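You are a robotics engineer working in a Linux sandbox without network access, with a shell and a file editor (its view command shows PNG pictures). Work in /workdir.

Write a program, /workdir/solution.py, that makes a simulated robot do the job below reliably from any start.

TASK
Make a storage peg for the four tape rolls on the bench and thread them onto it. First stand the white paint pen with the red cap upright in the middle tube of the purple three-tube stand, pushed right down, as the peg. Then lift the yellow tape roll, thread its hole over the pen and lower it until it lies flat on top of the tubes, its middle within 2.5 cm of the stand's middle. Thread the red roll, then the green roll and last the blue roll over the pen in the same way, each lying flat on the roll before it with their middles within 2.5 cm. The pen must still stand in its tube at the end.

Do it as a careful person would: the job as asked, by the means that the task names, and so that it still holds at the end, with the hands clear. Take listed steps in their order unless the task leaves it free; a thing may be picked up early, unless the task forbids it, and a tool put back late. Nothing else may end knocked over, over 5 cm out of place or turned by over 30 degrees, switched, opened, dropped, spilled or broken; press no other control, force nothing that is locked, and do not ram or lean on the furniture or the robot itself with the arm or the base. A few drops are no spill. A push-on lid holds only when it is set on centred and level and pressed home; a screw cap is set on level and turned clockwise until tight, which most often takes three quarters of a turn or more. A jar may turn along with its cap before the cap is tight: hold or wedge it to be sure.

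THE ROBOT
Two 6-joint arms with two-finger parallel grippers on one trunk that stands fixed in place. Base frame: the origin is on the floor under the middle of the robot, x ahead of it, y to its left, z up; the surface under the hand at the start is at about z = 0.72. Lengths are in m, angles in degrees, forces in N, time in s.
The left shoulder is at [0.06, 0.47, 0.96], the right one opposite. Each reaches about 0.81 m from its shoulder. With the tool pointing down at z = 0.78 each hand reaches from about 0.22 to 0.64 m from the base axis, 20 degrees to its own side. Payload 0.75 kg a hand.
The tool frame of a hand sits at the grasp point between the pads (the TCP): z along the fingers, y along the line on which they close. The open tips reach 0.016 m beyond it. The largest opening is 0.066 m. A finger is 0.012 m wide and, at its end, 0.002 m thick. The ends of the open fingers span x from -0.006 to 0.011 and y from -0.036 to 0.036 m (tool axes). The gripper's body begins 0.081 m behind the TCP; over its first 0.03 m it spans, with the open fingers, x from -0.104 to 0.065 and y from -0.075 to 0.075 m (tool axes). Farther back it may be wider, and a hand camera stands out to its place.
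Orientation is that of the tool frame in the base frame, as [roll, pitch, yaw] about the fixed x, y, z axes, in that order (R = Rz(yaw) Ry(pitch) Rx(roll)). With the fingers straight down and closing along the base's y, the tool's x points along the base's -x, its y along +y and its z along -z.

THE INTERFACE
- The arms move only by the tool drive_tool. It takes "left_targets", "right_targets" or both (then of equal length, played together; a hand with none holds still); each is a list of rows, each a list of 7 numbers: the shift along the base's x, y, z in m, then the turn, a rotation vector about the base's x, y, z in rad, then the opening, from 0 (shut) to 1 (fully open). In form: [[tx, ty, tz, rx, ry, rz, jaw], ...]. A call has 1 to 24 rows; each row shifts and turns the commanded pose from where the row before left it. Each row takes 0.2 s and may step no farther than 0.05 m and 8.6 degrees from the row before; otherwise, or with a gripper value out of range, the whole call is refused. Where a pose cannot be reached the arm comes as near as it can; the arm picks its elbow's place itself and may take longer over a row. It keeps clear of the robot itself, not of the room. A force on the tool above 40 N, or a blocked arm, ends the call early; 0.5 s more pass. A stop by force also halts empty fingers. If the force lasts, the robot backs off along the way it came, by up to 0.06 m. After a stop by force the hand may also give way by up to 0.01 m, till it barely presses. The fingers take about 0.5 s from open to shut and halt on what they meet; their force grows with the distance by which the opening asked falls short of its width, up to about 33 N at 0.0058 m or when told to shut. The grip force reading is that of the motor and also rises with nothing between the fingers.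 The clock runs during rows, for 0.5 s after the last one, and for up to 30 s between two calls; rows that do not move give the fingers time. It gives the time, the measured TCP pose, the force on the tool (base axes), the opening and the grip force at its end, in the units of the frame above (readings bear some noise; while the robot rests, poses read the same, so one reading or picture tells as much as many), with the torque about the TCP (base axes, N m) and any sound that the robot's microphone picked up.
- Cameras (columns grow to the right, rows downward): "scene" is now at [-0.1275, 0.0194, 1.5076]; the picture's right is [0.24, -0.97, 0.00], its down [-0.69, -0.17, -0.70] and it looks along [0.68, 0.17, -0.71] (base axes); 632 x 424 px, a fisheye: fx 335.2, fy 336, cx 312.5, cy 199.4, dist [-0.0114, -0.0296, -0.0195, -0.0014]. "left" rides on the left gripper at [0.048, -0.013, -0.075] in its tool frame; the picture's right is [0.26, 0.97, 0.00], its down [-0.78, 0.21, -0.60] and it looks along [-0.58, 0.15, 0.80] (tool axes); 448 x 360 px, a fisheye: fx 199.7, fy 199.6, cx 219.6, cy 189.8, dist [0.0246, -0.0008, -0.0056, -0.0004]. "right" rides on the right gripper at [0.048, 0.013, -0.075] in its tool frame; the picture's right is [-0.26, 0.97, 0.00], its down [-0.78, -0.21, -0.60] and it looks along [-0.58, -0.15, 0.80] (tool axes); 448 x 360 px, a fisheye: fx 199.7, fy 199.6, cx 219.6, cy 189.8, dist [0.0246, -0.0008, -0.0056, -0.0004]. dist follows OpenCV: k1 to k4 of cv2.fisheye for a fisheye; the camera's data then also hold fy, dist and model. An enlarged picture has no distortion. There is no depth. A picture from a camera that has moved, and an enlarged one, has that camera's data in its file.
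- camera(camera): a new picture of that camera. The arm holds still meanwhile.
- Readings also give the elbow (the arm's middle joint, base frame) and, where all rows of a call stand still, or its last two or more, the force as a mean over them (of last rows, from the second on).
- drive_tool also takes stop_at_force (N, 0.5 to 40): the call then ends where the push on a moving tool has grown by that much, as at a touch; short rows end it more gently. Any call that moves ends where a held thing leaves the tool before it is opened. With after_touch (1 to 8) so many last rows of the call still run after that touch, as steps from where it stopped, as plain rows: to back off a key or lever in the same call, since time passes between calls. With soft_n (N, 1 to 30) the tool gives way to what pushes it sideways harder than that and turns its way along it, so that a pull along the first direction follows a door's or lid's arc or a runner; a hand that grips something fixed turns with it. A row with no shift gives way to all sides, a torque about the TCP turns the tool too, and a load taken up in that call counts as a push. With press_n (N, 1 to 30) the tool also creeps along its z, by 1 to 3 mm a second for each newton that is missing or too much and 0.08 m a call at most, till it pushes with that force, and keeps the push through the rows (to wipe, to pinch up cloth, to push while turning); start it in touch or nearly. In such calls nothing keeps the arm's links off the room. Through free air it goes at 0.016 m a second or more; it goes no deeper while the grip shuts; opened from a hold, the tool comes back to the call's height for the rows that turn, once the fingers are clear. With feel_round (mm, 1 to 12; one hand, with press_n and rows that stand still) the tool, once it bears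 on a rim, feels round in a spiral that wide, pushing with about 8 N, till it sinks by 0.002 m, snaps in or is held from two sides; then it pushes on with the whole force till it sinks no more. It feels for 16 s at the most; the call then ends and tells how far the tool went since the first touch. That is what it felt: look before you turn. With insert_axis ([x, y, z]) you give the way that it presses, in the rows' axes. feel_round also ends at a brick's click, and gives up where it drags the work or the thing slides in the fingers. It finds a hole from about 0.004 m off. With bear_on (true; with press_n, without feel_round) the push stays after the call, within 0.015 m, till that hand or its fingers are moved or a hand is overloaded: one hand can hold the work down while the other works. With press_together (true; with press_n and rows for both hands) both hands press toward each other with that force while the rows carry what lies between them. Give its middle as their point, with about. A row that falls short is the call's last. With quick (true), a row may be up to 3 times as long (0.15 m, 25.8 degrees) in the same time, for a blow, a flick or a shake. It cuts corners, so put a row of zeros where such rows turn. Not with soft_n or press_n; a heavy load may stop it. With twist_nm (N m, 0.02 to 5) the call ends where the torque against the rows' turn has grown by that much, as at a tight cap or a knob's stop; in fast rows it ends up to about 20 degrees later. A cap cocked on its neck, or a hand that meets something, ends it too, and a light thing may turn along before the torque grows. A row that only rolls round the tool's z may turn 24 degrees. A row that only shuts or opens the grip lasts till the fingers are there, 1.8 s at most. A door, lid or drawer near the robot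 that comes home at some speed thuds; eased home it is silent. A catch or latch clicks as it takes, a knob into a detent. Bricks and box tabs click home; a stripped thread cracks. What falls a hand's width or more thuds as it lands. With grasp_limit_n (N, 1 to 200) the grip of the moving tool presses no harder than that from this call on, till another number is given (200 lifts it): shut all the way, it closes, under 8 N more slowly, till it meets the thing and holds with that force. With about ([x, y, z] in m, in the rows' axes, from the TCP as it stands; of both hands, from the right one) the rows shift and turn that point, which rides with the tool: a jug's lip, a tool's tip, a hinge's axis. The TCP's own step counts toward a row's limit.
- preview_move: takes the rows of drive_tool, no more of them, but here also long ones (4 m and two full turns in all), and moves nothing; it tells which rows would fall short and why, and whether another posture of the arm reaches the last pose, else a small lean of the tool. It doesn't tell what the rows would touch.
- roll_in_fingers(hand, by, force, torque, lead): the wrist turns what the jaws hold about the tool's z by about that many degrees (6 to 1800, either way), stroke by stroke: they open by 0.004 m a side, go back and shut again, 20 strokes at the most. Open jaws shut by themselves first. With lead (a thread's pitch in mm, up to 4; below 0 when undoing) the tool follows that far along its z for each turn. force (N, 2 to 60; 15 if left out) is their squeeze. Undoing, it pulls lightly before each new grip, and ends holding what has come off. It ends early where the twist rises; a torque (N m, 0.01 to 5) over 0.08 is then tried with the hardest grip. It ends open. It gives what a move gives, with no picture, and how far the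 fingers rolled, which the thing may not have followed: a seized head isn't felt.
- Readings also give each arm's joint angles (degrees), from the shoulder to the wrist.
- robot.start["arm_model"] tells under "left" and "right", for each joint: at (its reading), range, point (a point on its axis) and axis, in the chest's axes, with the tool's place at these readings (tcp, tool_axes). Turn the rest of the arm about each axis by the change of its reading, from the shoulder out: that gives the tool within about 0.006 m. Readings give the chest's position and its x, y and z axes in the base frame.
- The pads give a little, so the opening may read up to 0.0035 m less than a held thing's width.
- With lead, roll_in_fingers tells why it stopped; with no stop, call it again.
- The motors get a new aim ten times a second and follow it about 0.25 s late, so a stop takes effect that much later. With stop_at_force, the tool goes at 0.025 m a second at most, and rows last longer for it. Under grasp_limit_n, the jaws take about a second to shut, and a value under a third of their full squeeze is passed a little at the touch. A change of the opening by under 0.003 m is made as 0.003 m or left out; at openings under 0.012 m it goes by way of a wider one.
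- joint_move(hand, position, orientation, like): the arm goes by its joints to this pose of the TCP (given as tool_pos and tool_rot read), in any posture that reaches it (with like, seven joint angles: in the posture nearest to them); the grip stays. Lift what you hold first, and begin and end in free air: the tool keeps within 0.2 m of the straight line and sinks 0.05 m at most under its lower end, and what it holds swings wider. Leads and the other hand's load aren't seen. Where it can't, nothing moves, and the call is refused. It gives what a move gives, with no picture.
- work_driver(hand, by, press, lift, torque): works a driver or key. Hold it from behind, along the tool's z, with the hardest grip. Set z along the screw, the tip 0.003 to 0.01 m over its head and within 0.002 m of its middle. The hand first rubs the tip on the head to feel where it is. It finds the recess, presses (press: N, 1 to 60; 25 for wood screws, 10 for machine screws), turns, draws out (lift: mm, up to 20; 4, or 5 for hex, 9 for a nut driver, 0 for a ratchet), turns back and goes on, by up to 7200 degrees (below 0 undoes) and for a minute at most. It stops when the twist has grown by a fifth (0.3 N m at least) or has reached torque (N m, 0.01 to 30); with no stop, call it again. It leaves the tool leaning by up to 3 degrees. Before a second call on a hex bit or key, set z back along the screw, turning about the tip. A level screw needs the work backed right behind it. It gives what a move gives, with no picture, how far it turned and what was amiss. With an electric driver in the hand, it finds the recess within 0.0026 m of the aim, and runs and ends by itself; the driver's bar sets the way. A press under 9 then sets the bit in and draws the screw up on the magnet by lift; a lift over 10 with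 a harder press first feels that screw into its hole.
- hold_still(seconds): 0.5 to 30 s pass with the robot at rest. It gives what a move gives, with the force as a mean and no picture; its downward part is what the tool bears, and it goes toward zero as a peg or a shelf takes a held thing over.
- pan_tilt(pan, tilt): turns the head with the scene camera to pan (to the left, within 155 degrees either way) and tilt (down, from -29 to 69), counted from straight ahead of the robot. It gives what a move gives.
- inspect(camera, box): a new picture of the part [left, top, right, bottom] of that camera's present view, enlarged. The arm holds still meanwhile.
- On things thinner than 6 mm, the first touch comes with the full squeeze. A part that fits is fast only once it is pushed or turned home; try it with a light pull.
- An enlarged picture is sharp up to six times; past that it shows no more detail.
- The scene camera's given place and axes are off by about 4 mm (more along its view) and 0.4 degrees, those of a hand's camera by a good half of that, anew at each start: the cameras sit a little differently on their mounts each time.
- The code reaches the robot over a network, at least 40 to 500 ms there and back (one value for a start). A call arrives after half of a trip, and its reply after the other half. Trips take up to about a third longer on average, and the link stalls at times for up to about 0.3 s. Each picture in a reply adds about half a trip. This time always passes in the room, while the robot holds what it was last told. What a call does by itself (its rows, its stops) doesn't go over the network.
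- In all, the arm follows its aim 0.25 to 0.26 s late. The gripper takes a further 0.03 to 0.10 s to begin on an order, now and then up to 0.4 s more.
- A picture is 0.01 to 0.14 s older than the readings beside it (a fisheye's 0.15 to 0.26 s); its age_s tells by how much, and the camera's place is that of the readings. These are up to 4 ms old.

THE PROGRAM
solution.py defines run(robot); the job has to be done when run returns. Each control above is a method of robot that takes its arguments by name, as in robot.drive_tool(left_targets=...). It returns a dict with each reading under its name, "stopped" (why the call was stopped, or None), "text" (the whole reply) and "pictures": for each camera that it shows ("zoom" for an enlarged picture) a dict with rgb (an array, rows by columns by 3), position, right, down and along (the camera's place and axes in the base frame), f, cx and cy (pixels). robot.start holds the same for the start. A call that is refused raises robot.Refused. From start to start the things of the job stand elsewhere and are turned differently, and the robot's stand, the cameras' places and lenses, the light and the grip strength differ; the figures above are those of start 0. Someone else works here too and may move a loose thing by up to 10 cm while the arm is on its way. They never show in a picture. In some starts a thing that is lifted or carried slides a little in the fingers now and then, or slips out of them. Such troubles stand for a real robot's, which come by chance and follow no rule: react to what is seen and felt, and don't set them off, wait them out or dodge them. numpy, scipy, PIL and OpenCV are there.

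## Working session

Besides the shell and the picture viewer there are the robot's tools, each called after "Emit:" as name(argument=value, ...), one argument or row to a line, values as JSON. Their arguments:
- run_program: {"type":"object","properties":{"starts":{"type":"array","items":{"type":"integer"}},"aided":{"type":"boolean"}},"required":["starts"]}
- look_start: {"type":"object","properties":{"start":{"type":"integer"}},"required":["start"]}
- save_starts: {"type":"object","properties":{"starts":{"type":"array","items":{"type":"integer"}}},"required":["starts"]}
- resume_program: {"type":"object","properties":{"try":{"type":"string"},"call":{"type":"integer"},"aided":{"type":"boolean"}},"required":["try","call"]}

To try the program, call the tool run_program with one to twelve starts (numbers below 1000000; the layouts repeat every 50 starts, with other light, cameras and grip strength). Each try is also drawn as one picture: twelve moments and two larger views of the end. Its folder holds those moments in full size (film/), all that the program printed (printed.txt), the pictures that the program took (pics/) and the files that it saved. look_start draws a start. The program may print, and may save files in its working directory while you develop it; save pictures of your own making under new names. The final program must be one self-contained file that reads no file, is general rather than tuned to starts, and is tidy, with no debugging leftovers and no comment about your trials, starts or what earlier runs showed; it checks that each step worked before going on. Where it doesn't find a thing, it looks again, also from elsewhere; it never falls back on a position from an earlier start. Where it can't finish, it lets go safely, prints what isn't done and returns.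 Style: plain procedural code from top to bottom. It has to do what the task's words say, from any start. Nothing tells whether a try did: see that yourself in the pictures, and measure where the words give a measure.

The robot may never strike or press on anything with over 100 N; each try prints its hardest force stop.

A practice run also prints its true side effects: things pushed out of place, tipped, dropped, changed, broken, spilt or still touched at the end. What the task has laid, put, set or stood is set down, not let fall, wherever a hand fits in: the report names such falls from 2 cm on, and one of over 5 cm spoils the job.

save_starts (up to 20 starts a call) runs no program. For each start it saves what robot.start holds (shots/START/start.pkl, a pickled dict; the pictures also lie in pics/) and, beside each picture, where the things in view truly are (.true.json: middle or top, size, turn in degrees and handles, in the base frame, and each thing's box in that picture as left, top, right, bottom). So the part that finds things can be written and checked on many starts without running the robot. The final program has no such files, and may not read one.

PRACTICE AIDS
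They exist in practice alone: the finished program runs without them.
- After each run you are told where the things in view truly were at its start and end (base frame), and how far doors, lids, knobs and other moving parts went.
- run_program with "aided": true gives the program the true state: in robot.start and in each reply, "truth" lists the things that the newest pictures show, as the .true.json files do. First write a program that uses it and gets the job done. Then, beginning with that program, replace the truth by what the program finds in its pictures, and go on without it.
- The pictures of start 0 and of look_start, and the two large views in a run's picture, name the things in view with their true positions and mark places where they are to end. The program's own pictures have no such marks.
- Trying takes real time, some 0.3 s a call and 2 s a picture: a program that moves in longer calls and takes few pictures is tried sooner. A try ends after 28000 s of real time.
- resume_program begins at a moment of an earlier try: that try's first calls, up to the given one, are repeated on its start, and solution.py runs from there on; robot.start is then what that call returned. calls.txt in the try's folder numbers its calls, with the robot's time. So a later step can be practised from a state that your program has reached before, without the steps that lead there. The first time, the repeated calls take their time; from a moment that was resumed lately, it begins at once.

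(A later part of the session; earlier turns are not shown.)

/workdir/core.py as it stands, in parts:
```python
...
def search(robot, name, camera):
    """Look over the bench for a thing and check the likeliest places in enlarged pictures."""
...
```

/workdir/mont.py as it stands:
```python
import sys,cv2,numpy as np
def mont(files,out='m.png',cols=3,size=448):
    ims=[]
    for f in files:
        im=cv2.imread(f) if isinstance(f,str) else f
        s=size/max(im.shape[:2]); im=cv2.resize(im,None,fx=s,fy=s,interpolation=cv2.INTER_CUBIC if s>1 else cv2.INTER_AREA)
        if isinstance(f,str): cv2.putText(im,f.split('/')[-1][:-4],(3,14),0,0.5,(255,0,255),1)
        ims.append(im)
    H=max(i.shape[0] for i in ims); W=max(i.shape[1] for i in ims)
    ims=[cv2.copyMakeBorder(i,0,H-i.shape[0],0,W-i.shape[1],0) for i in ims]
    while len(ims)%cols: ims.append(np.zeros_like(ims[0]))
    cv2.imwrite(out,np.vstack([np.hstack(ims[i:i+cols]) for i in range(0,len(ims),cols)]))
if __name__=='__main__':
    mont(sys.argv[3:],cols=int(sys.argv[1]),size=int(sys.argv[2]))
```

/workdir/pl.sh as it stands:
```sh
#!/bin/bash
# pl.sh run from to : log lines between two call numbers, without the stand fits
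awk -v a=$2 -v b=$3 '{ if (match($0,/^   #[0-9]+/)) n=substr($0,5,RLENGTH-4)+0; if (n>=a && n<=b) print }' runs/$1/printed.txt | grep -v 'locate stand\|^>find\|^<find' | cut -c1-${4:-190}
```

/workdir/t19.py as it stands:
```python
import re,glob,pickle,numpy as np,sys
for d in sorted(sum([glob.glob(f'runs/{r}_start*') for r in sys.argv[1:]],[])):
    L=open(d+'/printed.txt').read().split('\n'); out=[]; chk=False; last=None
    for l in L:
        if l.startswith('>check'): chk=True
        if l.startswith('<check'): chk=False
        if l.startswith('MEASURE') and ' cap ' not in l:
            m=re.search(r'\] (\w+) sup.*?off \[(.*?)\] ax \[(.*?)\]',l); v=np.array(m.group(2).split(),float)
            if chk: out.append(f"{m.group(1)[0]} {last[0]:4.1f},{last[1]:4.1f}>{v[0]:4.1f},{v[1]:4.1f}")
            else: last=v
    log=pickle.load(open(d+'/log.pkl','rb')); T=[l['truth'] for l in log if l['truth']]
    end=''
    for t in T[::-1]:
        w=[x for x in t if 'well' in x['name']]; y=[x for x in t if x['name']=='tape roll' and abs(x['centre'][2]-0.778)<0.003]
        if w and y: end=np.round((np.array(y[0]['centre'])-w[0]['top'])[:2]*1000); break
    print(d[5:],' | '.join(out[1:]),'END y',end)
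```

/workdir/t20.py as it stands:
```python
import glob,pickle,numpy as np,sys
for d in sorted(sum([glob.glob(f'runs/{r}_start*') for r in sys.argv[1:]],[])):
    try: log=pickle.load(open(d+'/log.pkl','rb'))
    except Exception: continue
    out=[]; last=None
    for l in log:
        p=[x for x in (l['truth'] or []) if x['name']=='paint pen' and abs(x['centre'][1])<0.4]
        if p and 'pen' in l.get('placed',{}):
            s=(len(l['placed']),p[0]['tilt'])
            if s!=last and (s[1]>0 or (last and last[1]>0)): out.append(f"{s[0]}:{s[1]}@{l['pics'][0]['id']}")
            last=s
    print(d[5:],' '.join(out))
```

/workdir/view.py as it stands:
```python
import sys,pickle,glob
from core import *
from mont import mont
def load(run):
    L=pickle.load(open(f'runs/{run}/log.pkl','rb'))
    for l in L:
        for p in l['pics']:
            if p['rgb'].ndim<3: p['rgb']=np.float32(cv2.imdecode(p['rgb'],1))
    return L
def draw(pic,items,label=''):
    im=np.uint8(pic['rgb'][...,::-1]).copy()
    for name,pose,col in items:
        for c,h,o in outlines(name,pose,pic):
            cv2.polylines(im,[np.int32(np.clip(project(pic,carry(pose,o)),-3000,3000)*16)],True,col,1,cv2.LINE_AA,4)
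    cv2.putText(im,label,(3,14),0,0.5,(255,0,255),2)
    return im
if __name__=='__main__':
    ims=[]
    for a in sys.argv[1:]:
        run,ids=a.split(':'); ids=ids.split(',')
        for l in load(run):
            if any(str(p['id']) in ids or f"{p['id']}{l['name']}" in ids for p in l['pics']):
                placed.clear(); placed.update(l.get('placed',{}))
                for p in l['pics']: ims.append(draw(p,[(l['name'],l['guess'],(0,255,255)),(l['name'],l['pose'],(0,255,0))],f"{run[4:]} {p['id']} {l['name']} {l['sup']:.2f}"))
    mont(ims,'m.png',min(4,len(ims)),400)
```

```bash
cd /workdir; ./pl.sh 025_start67 20 86 175;  grep MEASURE runs/025_start67/printed.txt | grep " pen " | sed -n '16,40p' | cut -c1-150; python3 t20.py 025; python3 t19.py 025
```

```text
   #20 t25.0 r n2 p[0.339, -0.0078, 0.7392] q[72, 51, 0, 82, -55, 48, 110] F[3.2, 10.0, 0.1] w0.0146
<pick_up True
>bring ['pen', 'right'] call 20
   #21 t30.6 r n24 p[0.3692, -0.0324, 0.8764] q[51, 33, 0, 79, 12, 56, 96] F[1.9, 3.8, 4.0] w0.0146
   #22 t33.5 r n10 p[0.4903, -0.0524, 0.8769] q[34, 37, 0, 84, 61, 38, 93] F[1.5, 1.9, 5.1] w0.0146
>lower ['pen', 'right'] call 22
   #23 t36.5 l n11 p[0.4596, 0.0696, 0.9513] q[37, 22, 0, 92, 42, 34, -61] F[-13.9, 11.1, 0.8] w0.066
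MEASURE [24, 25] pen sup 0.71 off [ 5.3  0.  79.5] ax [0.5 1.9] dguess [ 7.1 -1.1  9.9] TRUE [  8.   2. 141.] tilt 2 ERR [-2.1  0.  -0. ]
   #26 t39.1 r n5 p[0.4832, -0.0546, 0.8441] q[34, 40, 0, 88, 72, 35, 80] F[2.9, 2.4, 4.1] w0.0146
   #27 t40.1 r n1 p[0.4848, -0.0548, 0.8409] q[34, 40, 0, 87, 72, 36, 80] F[-13.4, -8.2, 4.0] w0.0146
MEASURE [28, 29] pen sup 0.66 off [ 2.4  2.  46.9] ax [-0.4 -0.5] dguess [2.9 1.5 0.3] TRUE [  4.   1. 108.] tilt 1 ERR [-2.1  0.4  0.4]
   #30 t41.9 r n1 p[0.483, -0.0558, 0.8389] q[34, 40, 0, 88, 71, 36, 81] F[10.2, 6.9, -5.6] w0.0146
MEASURE [31, 32] pen sup 0.60 off [-2.2  0.3 43.6] ax [ 2.  -0.2] dguess [-2.  -0.2 -1. ] TRUE [  1.  -1. 106.] tilt 1 ERR [-1.  1. -1.]
   #33 t43.7 r n1 p[0.4831, -0.0579, 0.8346] q[34, 40, 0, 89, 72, 34, 79] F[15.6, 8.8, -9.1] w0.0146
   #34 t44.6 r n1 p[0.482, -0.056, 0.8393] q[34, 40, 0, 89, 72, 34, 79] F[11.5, 6.8, -8.4] w0.0146
MEASURE [35, 36] pen sup 0.64 off [-0.1 -0.3 44.2] ax [-0.5  0.1] dguess [1.1 0.  0.3] TRUE [  1.   0. 107.] tilt 0 ERR [-1.6 -0.2 -1.3]
   #37 t47.0 r n3 p[0.4845, -0.0529, 0.8336] q[34, 41, 0, 88, 76, 34, 75] F[-12.1, -8.6, 6.3] w0.0146
   #38 t48.1 r n2 p[0.4857, -0.0528, 0.8333] q[34, 41, 0, 88, 75, 35, 76] F[-11.4, -6.3, 10.9] w0.0146
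   #39 t49.2 r n2 p[0.4858, -0.0529, 0.8328] q[34, 41, 0, 88, 76, 35, 75] F[8.1, 4.3, 17.2] w0.0146
   #40 t50.3 r n2 p[0.4864, -0.0529, 0.8329] q[34, 41, 0, 88, 76, 34, 76] F[7.8, 4.9, 21.2] w0.0146
MEASURE [41, 42] pen sup 0.64 off [ 4.4  4.4 39.2] ax [-0.6 -1.2] dguess [-0.1  0.3  1.3] TRUE [  5.   3. 101.] tilt 1 ERR [-1.3  0.1 -0.4]
   #43 t52.5 r n3 p[0.4731, -0.0665, 0.8186] q[34, 40, 0, 90, 68, 34, 83] F[7.4, 5.9, -2.8] w0.0146
   #44 t54.4 r n6 p[0.4806, -0.0575, 0.8399] q[34, 39, 0, 88, 69, 35, 84] F[-0.5, 0.2, -8.4] w0.0146
   #45 t55.5 r n2 p[0.483, -0.056, 0.8517] q[34, 38, 0, 88, 70, 35, 83] F[16.4, 9.4, -7.7] w0.0146
MEASURE [46, 47] pen sup 0.45 off [ 8.   1.2 57.4] ax [-2.2  2.5] dguess [ 3.  -4.1 -0.9] TRUE [  7.   4. 119.] tilt 2 ERR [-1.4 -0.1 -0.3]
   #48 t57.4 r n1 p[0.4763, -0.058, 0.8527] q[33, 38, 0, 90, 75, 37, 79] F[13.7, 11.2, -9.3] w0.0146
   #49 t58.4 r n1 p[0.4763, -0.0602, 0.8528] q[33, 38, 0, 90, 74, 37, 79] F[-10.1, -4.5, -0.2] w0.0146
MEASURE [50, 51] pen sup 0.62 off [-2.4  6.8 59.2] ax [ 1.4 -4.9] dguess [-1.5  6.9  1.2] TRUE [  0.   1. 122.] tilt 5 ERR [-0.8  0.6 -1.5]
   #52 t60.2 r n1 p[0.4784, -0.0623, 0.8517] q[34, 37, 0, 89, 65, 35, 87] F[2.0, -0.6, -7.7] w0.0146
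MEASURE [53, 54] pen sup 0.61 off [ 1.6 -2.  55.9] ax [-0.6  0.3] dguess [-0.2 -1.6 -0.8] TRUE [  2.  -3. 118.] tilt 0 ERR [-1.1  1.3 -0.6]
   #55 t62.2 r n2 p[0.4802, -0.0606, 0.852] q[34, 37, 0, 89, 66, 35, 86] F[-10.8, -8.0, 4.9] w0.0146
   #56 t63.4 r n2 p[0.4771, -0.0599, 0.8421] q[34, 38, 0, 89, 67, 35, 85] F[-6.2, -4.5, 4.5] w0.0146
MEASURE [57, 58] pen sup 0.63 off [-1.5  1.2 46.3] ax [ 0.9 -0.3] dguess [-0.1  0.4 -0.9] TRUE [  0.   0. 109.] tilt 1 ERR [-0.6  0.8 -1.2]
   #59 t65.4 r n1 p[0.476, -0.0614, 0.8388] q[34, 38, 0, 89, 67, 35, 85] F[12.4, 5.4, -5.3] w0.0146
   #60 t66.3 r n1 p[0.4766, -0.0618, 0.8378] q[34, 38, 0, 90, 68, 34, 84] F[11.9, 7.1, -5.7] w0.0146
   #61 t67.3 r n1 p[0.4778, -0.0605, 0.8404] q[34, 38, 0, 89, 67, 34, 85] F[-1.3, -2.1, -7.5] w0.0146
MEASURE [62, 63] pen sup 0.67 off [ 0.7  0.3 44.7] ax [-0.4  0.2] dguess [-0.1  0.2  0.6] TRUE [  2.   0. 107.] tilt 0 ERR [-1.7  0.5 -0.8]
   #64 t69.6 r n3 p[0.4801, -0.0579, 0.8344] q[34, 40, 0, 89, 70, 34, 81] F[-5.2, -3.9, 8.0] w0.0146
   #65 t70.8 r n2 p[0.4802, -0.0589, 0.8338] q[34, 40, 0, 89, 71, 34, 80] F[-1.0, 0.4, 12.4] w0.0146
   #66 t71.9 r n2 p[0.4806, -0.0586, 0.8336] q[34, 40, 0, 89, 71, 34, 81] F[4.0, -1.2, 22.1] w0.0146
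   #67 t73.0 r n2 p[0.4806, -0.0585, 0.8335] q[34, 40, 0, 89, 71, 34, 81] F[-2.4, -3.1, 27.6] w0.0146
MEASURE [68, 69] pen sup 0.63 off [ 3.4  3.9 38.9] ax [-0.3 -1.2] dguess [-0.3  0.4  0.7] TRUE [  4.   2. 101.] tilt 1 ERR [-0.9  0.7 -0.6]
   #70 t75.2 r n2 p[0.4773, -0.0655, 0.8334] q[34, 39, 0, 90, 66, 33, 84] F[9.5, 4.5, 11.3] w0.0148
   #71 t76.3 r n2 p[0.4749, -0.0657, 0.8315] q[34, 39, 0, 90, 66, 34, 86] F[-6.7, -8.2, 7.8] w0.0146
   #72 t77.4 r n2 p[0.4731, -0.0612, 0.8327] q[34, 39, 0, 90, 68, 34, 84] F[-6.1, -5.9, 3.8] w0.0146
   #73 t78.5 r n2 p[0.474, -0.0616, 0.833] q[34, 39, 0, 90, 67, 34, 85] F[-9.2, -5.8, 0.6] w0.0146
MEASURE [74, 75] pen sup 0.66 off [-1.1  6.2 39. ] ax [  0.5 -10.6] dguess [ 0.6 12.   1.1] TRUE [  1.  -6. 101.] tilt 11 ERR [-1.6  0.8 -1.6]
   #76 t81.1 r n4 p[0.4727, -0.0588, 0.8384] q[38, 38, 0, 83, 39, 36, 113] F[-0.2, -0.1, -9.1] w0.0146
   #77 t82.4 r n3 p[0.4747, -0.0557, 0.8552] q[38, 37, 0, 82, 38, 37, 114] F[4.1, 2.8, -7.5] w0.0146
MEASURE [78, 79] pen sup 0.64 off [ 0.4  0.7 55.3] ax [0.4 1.2] dguess [-2.9 -4.8 -2.1] TRUE [  3.   2. 118.] tilt 1 ERR [-2.2  0.1 -1.2]
   #80 t84.5 r n2 p[0.4732, -0.0567, 0.8492] q[38, 37, 0, 84, 41, 35, 110] F[4.5, 3.9, 3.7] w0.0146
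   #81 t85.4 r n1 p[0.4738, -0.0575, 0.8478] q[38, 37, 0, 85, 42, 34, 108] F[3.9, 2.5, 4.2] w0.0146
   #82 t86.3 r n1 p[0.4741, -0.0581, 0.8475] q[37, 37, 0, 85, 42, 34, 109] F[-12.3, -7.9, 2.4] w0.0146
MEASURE [83, 84] pen sup 0.62 off [ 2.   0.4 48.3] ax [-1.2 -0.2] dguess [1.6 0.5 0.3] TRUE [  3.   0. 111.] tilt 1 ERR [-2.2  0.2 -1.2]
   #85 t88.3 r n1 p[0.4734, -0.0593, 0.8457] q[37, 37, 0, 84, 42, 36, 110] F[-12.8, -9.6, 3.3] w0.0146
<lower False
>lay_down ['right', 0.92] call 85
   #86 t93.6 r n22 p[0.3418, -0.0096, 0.9215] q[71, 32, 0, 78, -40, 64, 86] F[0.6, 2.5, 6.0] w0.0146
MEASURE [121, 122] pen sup 0.68 off [ 4.2  0.8 79. ] ax [0.7 2.2] dguess [ 7.  -0.8 10.7] TRUE [  8.   3. 140.] tilt 3 ERR [-3.   0.2  0.5]
MEASURE [125, 126] pen sup 0.68 off [ 2.3  1.9 47.7] ax [-0.4 -0.6] dguess [3.1 1.5 0.4] TRUE [  4.   1. 109.] tilt 1 ERR [-2.1  0.2  0.2]
MEASURE [128, 129] pen sup 0.65 off [-1.6 -0.9 43. ] ax [ 1.7 -0. ] dguess [-1.7 -0.3 -1.3] TRUE [  2.  -2. 105.] tilt 1 ERR [-1.8  1.  -0.5]
MEASURE [133, 134] pen sup 0.63 off [ 1.6 -0.  47.4] ax [-0.9  0.1] dguess [0.4 0.2 0.2] TRUE [  3.   0. 110.] tilt 1 ERR [-2.3  0.  -1.1]
MEASURE [136, 137] pen sup 0.65 off [-0.2  0.3 48.3] ax [-0.5  0.2] dguess [0.  0.2 0.3] TRUE [  1.   0. 111.] tilt 0 ERR [-1.7  0.5 -1.2]
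MEASURE [142, 143] pen sup 0.66 off [ 2.2  4.8 39. ] ax [-0.6 -1.8] dguess [0.1 1.  1.4] TRUE [  3.   2. 101.] tilt 2 ERR [-1.5  0.8 -0.6]
MEASURE [148, 149] pen sup 0.72 off [-0.7  6.1 39.3] ax [-1.8 -7.4] dguess [2.9 8.5 0.1] TRUE [ -1.  -2. 101.] tilt 8 ERR [-1.6  0.2 -0.7]
MEASURE [153, 154] pen sup 0.62 off [ 2.3  2.3 56.7] ax [0.2 0.6] dguess [-2.9 -3.2 -1.5] TRUE [  4.   3. 119.] tilt 1 ERR [-1.5 -0.1 -0.8]
MEASURE [159, 160] pen sup 0.67 off [ 1.7 -0.5 45.1] ax [-0.  -0.1] dguess [0.6 1.  0.1] TRUE [  3.   0. 108.] tilt 0 ERR [-1.3 -0.6 -1.4]
MEASURE [165, 166] pen sup 0.67 off [ 0.2 -0.  46.3] ax [-0.1  0.2] dguess [ 0.8 -0.3 -1. ] TRUE [  2.   0. 109.] tilt 0 ERR [-1.9  0.2 -1.2]
MEASURE [171, 172] pen sup 0.67 off [ 2.1  3.1 38.9] ax [-0.4 -1.4] dguess [-0.8  0.7  1.6] TRUE [  4.   1. 101.] tilt 2 ERR [-2.3  0.6 -0.6]
MEASURE [177, 178] pen sup 0.69 off [ 1.4  5.9 39.5] ax [-1.2 -7.1] dguess [1.9 8.2 0.1] TRUE [  1.  -2. 101.] tilt 7 ERR [-0.8  0.4 -0.5]
MEASURE [182, 183] pen sup 0.64 off [-1.6 -2.  55.8] ax [0.1 0.4] dguess [-2.1 -2.8 -0.7] TRUE [  0.  -2. 118.] tilt 0 ERR [-1.5  0.3 -0.7]
MEASURE [186, 187] pen sup 0.67 off [ 1.8  1.3 47.9] ax [-0.2 -0.2] dguess [ 0.9  0.2 -0.4] TRUE [  3.   1. 110.] tilt 0 ERR [-1.4  0.1 -0.6]
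MEASURE [202, 203] pen sup 0.08 REJECTED off [49.   1.9 29.8] ax [2.3 0.7] dguess [49.   1.9 29.8] TRUE [-119.   34.    0.] tilt 90 ERR [170.5 -31.4  
MEASURE [223, 224] pen sup 0.69 off [ 5.3  1.3 82.2] ax [0.  1.2] dguess [ 8.4  0.3 10.8] TRUE [  7.   2. 143.] tilt 1 ERR [-1.7  0.6  0.7]
MEASURE [229, 230] pen sup 0.69 off [ 1.1 -0.5 44.4] ax [0.2 0. ] dguess [1.5 0.8 1. ] TRUE [  3.  -1. 107.] tilt 1 ERR [-1.6  0.5 -1.1]
MEASURE [233, 234] pen sup 0.69 off [ 0.8  1.  25.9] ax [ 0.7 -0.2] dguess [ 0.5  0.1 -1.2] TRUE [ 2.  1. 89.] tilt 1 ERR [-0.5 -0.3 -1.6]
MEASURE [239, 240] pen sup 0.61 off [ 1.9  1.1 -0.9] ax [-0.7 -0.4] dguess [1.8 0.9 1.1] TRUE [ 2.  0. 61.] tilt 0 ERR [-0.8  0.6 -0.4]
MEASURE [245, 246] pen sup 0.76 off [ 1.2  0.9 -0.8] ax [-0.6  0.1] dguess [ 1.2  0.9 -0.8] TRUE [ 1.  1. 61.] tilt 0 ERR [-0.5  0.  -0.3]
025_start54 
025_start57 
025_start58 
025_start64 1:3@131 1:2@135 1:10@140 2:10@144 3:10@189 4:10@237
025_start65 
025_start67 
025_start68 
025_start69 
025_start54 y  3.7,-1.0> 3.6,-1.0 | r  3.8,-3.3> 3.6,-3.7 | g  3.9, 4.3> 4.4, 3.8 | b  4.3,-1.4> 1.1,-1.7 END y [ 4. -1.]
025_start57 y  4.7,-0.7> 4.3, 0.0 | r  2.1,-4.2> 2.7,-4.0 | g  3.0, 3.5> 3.1, 3.4 | b  1.2,-4.3> 1.2,-4.2 END y [5. 0.]
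025_start58 y  6.6,-2.1> 6.6,-2.0 | r  2.2, 3.8> 2.9, 3.3 | g  2.3, 3.9> 2.7, 3.8 | b  1.9,-2.5> 3.4,-2.7 END y [ 6. -2.]
025_start64 y -5.7, 1.5>-6.2, 1.6 | r  1.6,-4.2>-0.3,-3.9 | g  2.4, 5.8> 0.3, 7.8 | b  1.5,-4.6> 0.6,-4.4 END y [-7.  2.]
025_start65 y  5.3,-4.3> 5.3,-4.2 | r  3.0,-3.5> 1.9,-4.2 | g  4.0, 3.8> 3.3, 2.7 | b  5.5,-2.4> 2.1,-2.1 END y [ 5. -4.]
025_start67 p  1.8, 1.3>49.0, 1.9 | p  1.9, 1.1> 1.2, 0.9 | y  4.5, 1.1> 4.1, 0.6 | r  2.9,-6.8> 3.0,-6.3 | g  1.8, 5.3> 1.1, 4.4 | b  2.1,-4.2>-0.1,-3.6 END y [4. 1.]
025_start68 y  3.8, 0.5> 3.5, 0.6 | r  2.6, 3.8> 2.8, 3.6 | g  2.2, 3.4> 1.8, 3.6 | b  0.4,-3.8> 0.1,-4.0 END y [3. 0.]
025_start69 y  5.2, 0.3> 5.0, 0.1 | r  2.2, 4.1> 0.9, 3.8 | g  4.0, 3.8> 4.5, 3.5 | b  0.6,-2.8> 0.5,-2.4 END y [5. 0.]
```

```bash
cd /workdir; cat > t22.py <<'E'
import re,glob,numpy as np,sys
for d in sorted(sum([glob.glob(f'runs/{r}_start*') for r in sys.argv[1:]],[])):
    L=open(d+'/printed.txt').read().split('\n'); inl=False
    for l in L:
        if l.startswith(">lower ['pen'"): inl=True; out=[]; F=0
        elif l.startswith('<lower') and inl: inl=False; print(d[5:].replace('start',''),l[7],f'F{F:.0f}',' '.join(out))
        elif inl and l.startswith('MEASURE'):
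            v=np.array(re.search(r'off \[(.*?)\]',l).group(1).split(),float); out.append(f'{v[2]-40:.0f}({v[0]:.1f},{v[1]:.1f})')
        elif inl and l.startswith('   #') and 'press' not in l:
            F=max(F,float(re.search(r'F\[(.*?)\]',l).group(1).split(',')[2]))
E
python3 t22.py 021 022 023 024 025 | cut -c1-210; ./pl.sh 025_start64 126 145 170
```

```text
021_11 T F6 25(-23.8,1.8) 18(-1.5,-0.4) 6(-0.5,-0.7) -15(-0.6,-0.2) -41(0.8,-2.7)
021_13 T F7 36(7.3,0.3) 17(0.9,0.2) 6(-0.8,-1.1) -14(-0.8,0.8) -41(1.3,2.4)
021_26 T F6 28(-2.2,6.4) 20(1.3,-0.8) 6(-2.6,-0.0) 5(0.3,0.8) -12(0.6,-0.5) -41(0.1,-2.5)
021_39 T F6 45(8.4,3.8) 19(-0.5,0.6) 4(-0.9,1.8) 6(-1.8,-0.7) 3(-0.2,0.7) -14(0.0,1.7) -41(1.5,1.0)
021_6 T F6 38(1.2,4.9) 6(2.1,-0.1) 5(-0.6,-0.8) -16(0.5,-0.2) -41(2.8,-0.0)
021_9 T F6 38(5.9,3.3) 18(0.2,-1.1) 5(1.6,0.9) 4(-0.7,0.1) -12(1.9,-0.5) -41(3.0,-0.7)
022_1 T F7 21(-9.3,1.8) 18(-1.8,0.0) 6(-0.4,0.9) -14(0.1,1.2) -41(1.3,-1.0)
022_20 T F7 38(-5.8,-6.5) 19(2.2,-0.8) 7(0.0,-0.3) -17(0.2,0.1) -40(0.8,2.1)
022_23 T F5 35(-10.5,-1.8) 16(-0.0,1.3) 7(-0.7,-0.1) -16(1.6,0.3) -41(1.2,-1.7)
022_29 T F5 36(-1.5,2.5) 6(0.2,-0.4) -14(-2.2,0.7) -41(-1.8,0.9)
022_3 T F6 49(9.8,14.9) 16(1.4,3.3) 6(1.2,0.7) -14(0.3,0.6) -40(1.6,-1.4)
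022_33 T F7 26(1.6,-3.3) 8(1.2,0.7) -15(0.2,0.5) -41(1.4,-0.9)
022_38 T F5 38(3.0,-10.8) 18(-0.2,-1.4) 4(-1.0,-0.6) -15(-0.7,-1.3) -41(-0.9,-1.6)
022_39 T F6 43(7.6,1.4) 17(-1.0,2.1) 2(-0.9,1.1) -16(0.2,0.4) -41(2.8,0.5)
023_51 T F7 25(0.8,5.0) 5(-2.6,0.4) 6(-0.2,-0.0) -16(-1.2,1.2) -41(-1.6,-1.4)
023_62 T F5 19(-4.7,-0.2) 3(-0.6,0.2) -16(0.5,0.3) -41(-1.0,-2.8)
023_74 T F6 37(-1.9,-6.7) 17(2.2,-1.2) 10(0.3,-1.4) -17(0.7,-0.3) -41(2.0,0.2)
024_52 T F5 32(1.7,4.8) 4(-0.8,0.8) -14(0.5,0.2) -41(1.9,-1.9)
024_55 T F6 21(-10.6,-11.1) 14(-1.0,0.8) 8(-1.6,0.1) 4(0.3,-0.7) -14(0.1,-0.4) -41(0.4,0.9)
024_57 T F7 23(-9.7,6.5) 18(-0.3,-2.0) 7(0.8,0.2) -15(-0.3,0.2) -41(2.4,-2.0)
024_62 T F5 18(-4.0,-1.3) 3(-0.7,0.8) -13(-2.1,-0.9) -41(-2.6,-0.6)
025_54 T F7 44(-8.4,-6.0) 21(-1.7,-1.0) 6(-1.1,0.6) -16(0.4,1.2) -41(2.2,-1.4)
025_57 T F7 22(-10.4,7.0) 19(-0.3,-1.2) 7(-0.4,-1.2) -15(1.8,1.1) -40(1.6,1.7)
025_58 T F6 20(-10.6,-4.1) 19(-0.9,-0.8) 6(0.9,0.2) -16(-2.9,1.0) -41(-0.3,-2.1)
025_64 T F6 41(18.3,13.7) 13(0.9,1.9) 5(1.5,-0.1) -13(1.8,2.1) -41(1.8,2.5)
025_65 T F6 26(-23.1,1.9) 17(-4.9,-1.8) 8(-0.6,-0.5) -16(0.3,-0.3) -41(1.0,-1.3)
025_67 F F28 40(5.3,0.0) 7(2.4,2.0) 4(-2.2,0.3) 4(-0.1,-0.3) -1(4.4,4.4) 17(8.0,1.2) 19(-2.4,6.8) 16(1.6,-2.0) 6(-1.5,1.2) 5(0.7,0.3) -1(3.4,3.9) -1(-1.1,6.2) 15(0.4,0.7) 8(2.0,0.4)
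025_67 F F25 39(4.2,0.8) 8(2.3,1.9) 3(-1.6,-0.9) 7(1.6,-0.0) 8(-0.2,0.3) -1(2.2,4.8) -1(-0.7,6.1) 17(2.3,2.3) 5(1.7,-0.5) 6(0.2,-0.0) -1(2.1,3.1) -0(1.4,5.9) 16(-1.6,-2.0) 8(1.8,1.3)
025_67 T F6 42(5.3,1.3) 4(1.1,-0.5) -14(0.8,1.0) -41(1.9,1.1)
025_68 T F7 32(-4.3,4.0) 7(1.1,-1.4) 4(-1.1,0.3) -14(0.3,0.1) -41(1.8,-0.1)
025_69 T F8 37(3.7,-3.5) 7(0.9,-0.4) -14(1.7,0.4) -40(1.8,-0.6)
   #128 t171.4 l n3 p[0.4655, 0.0547, 0.7845] q[44, 41, 0, 90, 23, 16, -45] F[12.8, -10.8, -8.6] w0.0104
   #129 t172.4 l n2 p[0.4637, 0.0549, 0.7897] q[44, 40, 0, 90, 22, 17, -45] F[4.8, -5.0, -11.8] w0.0104
   #130 t173.2 l n1 p[0.4659, 0.0539, 0.7931] q[44, 40, 0, 90, 23, 16, -45] F[5.1, -4.4, -8.5] w0.0104
MEASURE [131, 132] yellow sup 0.76 off [-5.3 -0.4  8.2] ax [-0.1  0.1] dguess [ 0.2 -0.6  0.7] tilt 0 ERR [-0.3 -0.4 -0.8]
   #133 t174.9 l n2 p[0.4717, 0.0496, 0.7988] q[44, 40, 0, 90, 24, 15, -46] F[-10.7, 9.8, 4.4] w0.0104
   #134 t176.2 l n3 p[0.4655, 0.0557, 0.7851] q[44, 41, 0, 90, 23, 16, -45] F[0.0, -0.6, 4.1] w0.0104
MEASURE [135, 136] yellow sup 0.66 off [-5.7  1.5  0.7] ax [1.1 0.2] dguess [ 0.2 -0.2  0.3] tilt 1 ERR [ 0.3 -0.5  0.7]
<lower True
   #137 t178.1 l n2 p[0.4645, 0.056, 0.7838] q[43, 41, 0, 90, 24, 16, -46] F[2.2, -3.1, 4.4] w0.0174
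   #138 t180.3 l n8 p[0.4606, 0.0627, 0.8331] q[43, 34, 0, 91, 17, 22, -40] F[11.1, -12.2, -9.2] w0.0174
<bring True
   #139 t184.5 l n17 p[0.333, 0.4735, 0.9948] q[-3, -22, 0, 125, 3, 66, -19] F[14.2, -1.4, 0.2] w0.0174
>check ['yellow', 'right'] call 139
   #142 t188.1 r n12 p[0.3302, -0.477, 0.9883] q[-4, -21, 0, 126, 3, 66, -21] F[11.4, -0.6, 0.4] w0.0659
MEASURE [140, 141] yellow sup 0.89 off [-6.2  1.6 -0.1] ax [ 0.2 -0.1] dguess [-6.2  1.6 -0.1] tilt 0 ERR [-0.2 -0.4 -0.1]
MEASURE [140, 141] cap sup 1.00 off [1.5 2.8 0.4] ax [-5.3 -8.2] dguess [ 0.6 -0.1  1.3] TRUE [-4. -6. 62.] tilt 10 ERR [-5.1 -7.7 51.7]
<check [np.True_, True]
<put_in_place None
>put_in_place ['red'] call 142
 [146] locate red sup 1.00 [ 334.2 -117.6  720.5] ax[ 0.2 -0.3 57.3] d[ 3.3 -1.6 -9.5  0.3  0.2 -4.2]
GRIP red left z [0.71, 0.0, -0.71] x [-0.71, 0.0, -0.71] heading -30 cost 3.2
>pick_up ['red', 'left', np.int64(-30)] call 146
```

```bash
cd /workdir; ./pl.sh 025_start64 8 16 190; echo ...; ./pl.sh 025_start64 82 128 170 | grep -v press; python3 view.py 025_start64:131yellow,135yellow
```

```text
   #10 t11.1 l n14 p[0.2866, 0.0377, 0.9185] q[74, 25, 0, 88, -33, 64, 88] F[-4.7, 15.3, -0.2] w0.0659
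   #11 t12.7 l n5 p[0.2796, 0.0392, 0.824] q[74, 32, 0, 96, -38, 50, 99] F[1.0, -1.5, 5.7] w0.0659
 [12] locate pen sup 0.60 [359.8  -1.3 736.2] ax[-56.9   6.9   0.1] d[-11.5 -37.8  10.3   0.   -0.4  -7. ]
   #13 t14.1 l n3 p[0.2826, 0.0091, 0.7859] q[74, 39, 0, 91, -40, 45, 95] F[-4.4, 13.2, 4.6] w0.0659
 [14] locate pen sup 0.97 [360.2  -2.2 741.6] ax[-56.7   7.1  -3.6] d[ 0.3 -0.9  5.4 -0.1 -3.8 -0.2]
<pick_up False
   #15 t19.4 l n22 p[0.332, 0.4729, 0.9822] q[-4, -20, 0, 126, 4, 66, -20] F[12.1, -1.2, -1.2] w0.0659
>plan_shift ['pen', np.float64(0.26), 100] call 17
<plan_shift ['left', '[11.7  0.  65.1] ax[-53.8   0.  -19.6]', 0, '[428.7 183.9 728.1] ax[-49.6 -28.6   0. ]']
>shift_over ['pen', 'left', 0] call 17
GRIP pen left z [-0.94, 0.0, -0.34] x [-0.34, 0.0, 0.94] heading 0 cost 3.1
>pick_up ['pen', 'left', 0] call 17
...
   #82 t109.3 r n11 p[0.3271, -0.4785, 0.9886] q[-4, -22, 0, 126, 3, 66, -21] F[11.4, -0.2, 0.9] w0.0659
MEASURE [80, 81] pen sup 0.75 off [ 0.9  2.9 -1. ] ax [-0.1 -0.4] dguess [ 0.9  2.9 -1. ] TRUE [ 2.  3. 61.] tilt 0 ERR [-1.2 -0.5 -0.5]
<check [np.True_, np.True_]
<put_in_place None
>put_in_place ['yellow'] call 82
 [86] locate yellow sup 0.98 [333.9 234.  722. ] ax[-0.  -0.3 57.3] d[ 3.  -3.  -8.   0.3 -0.  -1.7]
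GRIP yellow left z [0.71, 0.0, -0.71] x [-0.71, 0.0, -0.71] heading -80 cost 3.5
>pick_up ['yellow', 'left', np.int64(-80)] call 86
   #87 t113.9 l n13 p[0.366, 0.2703, 0.9242] q[12, 0, 0, 131, 62, 49, -111] F[1.1, 1.6, 6.8] w0.0655
   #88 t115.7 l n6 p[0.3648, 0.268, 0.8114] q[13, 19, 0, 135, 84, 41, -142] F[2.2, 1.4, 6.0] w0.0655
 [89] locate yellow sup 0.94 [297.4 238.1 712.7] ax[-0.4 -4.4 57.1] d[-36.5   4.1  -9.2   4.1  -0.3  -2.1]
<pick_up False
   #90 t120.1 l n18 p[0.3302, 0.4776, 0.9757] q[-4, -20, 0, 127, 3, 64, -21] F[11.9, 0.1, -0.1] w0.0655
>plan_shift ['yellow', np.float64(0.26), np.float64(25.325548780165715)] call 92
<plan_shift ['left', '[  6.3 -37.5  10.8] ax[ 19.6   0.  -53.8]', np.int64(10), '[320. 120. 730.] ax[ 0.   0.  57.3]']
>shift_over ['yellow', 'left', np.int64(10)] call 92
GRIP yellow left z [0.34, 0.0, -0.94] x [-0.94, 0.0, -0.34] heading 10 cost 2.0
>pick_up ['yellow', 'left', np.int64(10)] call 92
   #93 t126.4 l n13 p[0.2994, 0.198, 0.9223] q[61, 5, 0, 115, -26, 61, 83] F[-7.0, 10.8, 1.3] w0.0655
   #94 t128.2 l n6 p[0.2927, 0.1957, 0.8093] q[62, 18, 0, 122, -33, 42, 96] F[1.1, -2.0, 5.7] w0.0655
 [95] locate yellow sup 0.98 [334.4 203.5 739.2] ax[-4.4 -0.5 57.1] d[ 36.9 -34.5  26.4  -3.6  -3.6  -8.4]
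<pick_up False
<shift_over None
   #96 t133.2 l n20 p[0.3328, 0.4771, 0.9752] q[-4, -19, 0, 126, 4, 65, -21] F[13.7, -0.1, 0.6] w0.0655
 [100] locate yellow sup 0.97 [333.9 233.9 722. ] ax[-0.  -0.3 57.3] d[ 3.  -3.  -8.   0.3 -0.  -1.6]
GRIP yellow left z [0.64, 0.0, -0.77] x [-0.77, 0.0, -0.64] heading -100 cost 4.0
>pick_up ['yellow', 'left', np.int64(-100)] call 100
   #101 t137.4 l n12 p[0.3743, 0.2548, 0.923] q[14, 8, 0, 117, 48, 61, -111] F[-11.2, 4.7, 1.5] w0.0655
   #102 t139.2 l n6 p[0.3735, 0.25, 0.8156] q[16, 23, 0, 121, 58, 49, -129] F[1.4, 0.1, 6.0] w0.0655
 [103] locate yellow sup 0.87 [309.5 246.4 712.8] ax[-1.7 -5.1 57. ] d[-24.4  12.5  -9.2   4.8  -1.8   2.6]
   #104 t140.8 l n4 p[0.3471, 0.2473, 0.763] q[20, 28, 0, 126, 66, 38, -138] F[1.6, 0.5, 5.3] w0.0655
 [105] locate yellow sup 0.81 [307.2 237.4 718.1] ax[-1.5 -4.4 57.1] d[-2.3 -9.   5.3 -0.7  0.2 -0.5]
   #106 t141.8 l n1 p[0.3449, 0.2368, 0.7654] q[22, 28, 0, 126, 66, 38, -136] F[-4.3, 3.1, -3.2] w0.0655
 [107] locate yellow sup 0.84 [309.5 236.3 720.3] ax[-1.6 -4.3 57.1] d[ 2.3 -1.1  2.2 -0.2 -0.1  0.6]
   #108 t143.2 l n2 p[0.3452, 0.2352, 0.7662] q[22, 28, 0, 126, 66, 38, -136] F[-4.2, 1.8, -2.1] w0.0337
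   #109 t144.6 l n3 p[0.3473, 0.2288, 0.7433] q[22, 32, 0, 124, 71, 36, -142] F[-3.3, 2.6, 7.4] w0.0337
   #113 t150.4 l n1 p[0.3459, 0.2295, 0.729] q[22, 35, 0, 124, 75, 36, -146] F[6.3, -2.4, -5.7] w0.0329
   #114 t151.7 l n2 p[0.3446, 0.2298, 0.7289] q[23, 35, 0, 124, 74, 36, -146] F[6.2, -1.9, 0.2] w0.0107
<pick_up True
>bring ['yellow', 'left'] call 114
   #115 t157.1 l n24 p[0.4601, 0.1234, 0.9206] q[33, 22, 0, 94, 34, 41, -63] F[-11.8, 9.0, 0.8] w0.0107
   #116 t158.3 l n3 p[0.4899, 0.0719, 0.9174] q[37, 29, 0, 84, 30, 36, -48] F[-11.4, 10.3, 0.6] w0.0107
>lower ['yellow', 'left'] call 116
   #117 t161.3 r n12 p[0.4462, -0.0611, 0.9377] q[37, 25, 0, 90, 49, 40, -74] F[-10.3, -8.9, 1.3] w0.0659
MEASURE [118, 119] yellow sup 0.88 off [ 15.2  12.5 145.2] ax [6.1 5. ] dguess [14.4 12.6  9.3] tilt 8 ERR [-0.8 -0.5  1.2]
   #120 t163.7 l n5 p[0.4753, 0.0615, 0.8932] q[42, 30, 0, 88, 18, 27, -39] F[2.2, -1.4, 4.8] w0.0104
   #121 t164.5 l n1 p[0.4767, 0.059, 0.8959] q[42, 30, 0, 88, 17, 27, -39] F[-11.5, 10.5, 2.2] w0.0104
MEASURE [122, 123] yellow sup 0.75 off [  1.2   3.4 112.4] ax [-0.4  2.3] dguess [ 0.5  2.5 -8.9] tilt 3 ERR [-1.8  0.4 -0.6]
   #124 t168.8 l n15 p[0.4779, 0.0563, 0.7921] q[42, 41, 0, 88, 23, 16, -46] F[-10.3, 9.6, 6.5] w0.0104
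   #125 t169.6 l n1 p[0.4807, 0.0555, 0.7912] q[42, 42, 0, 87, 21, 17, -44] F[-11.6, 12.3, 4.7] w0.0104
MEASURE [126, 127] yellow sup 0.74 off [9.6 2.  5.2] ax [-0.9 -0.6] dguess [ 3.5  1.1 -1.7] tilt 1 ERR [-0.4 -0.  -0.8]
   #128 t171.4 l n3 p[0.4655, 0.0547, 0.7845] q[44, 41, 0, 90, 23, 16, -45] F[12.8, -10.8, -8.6] w0.0104
```

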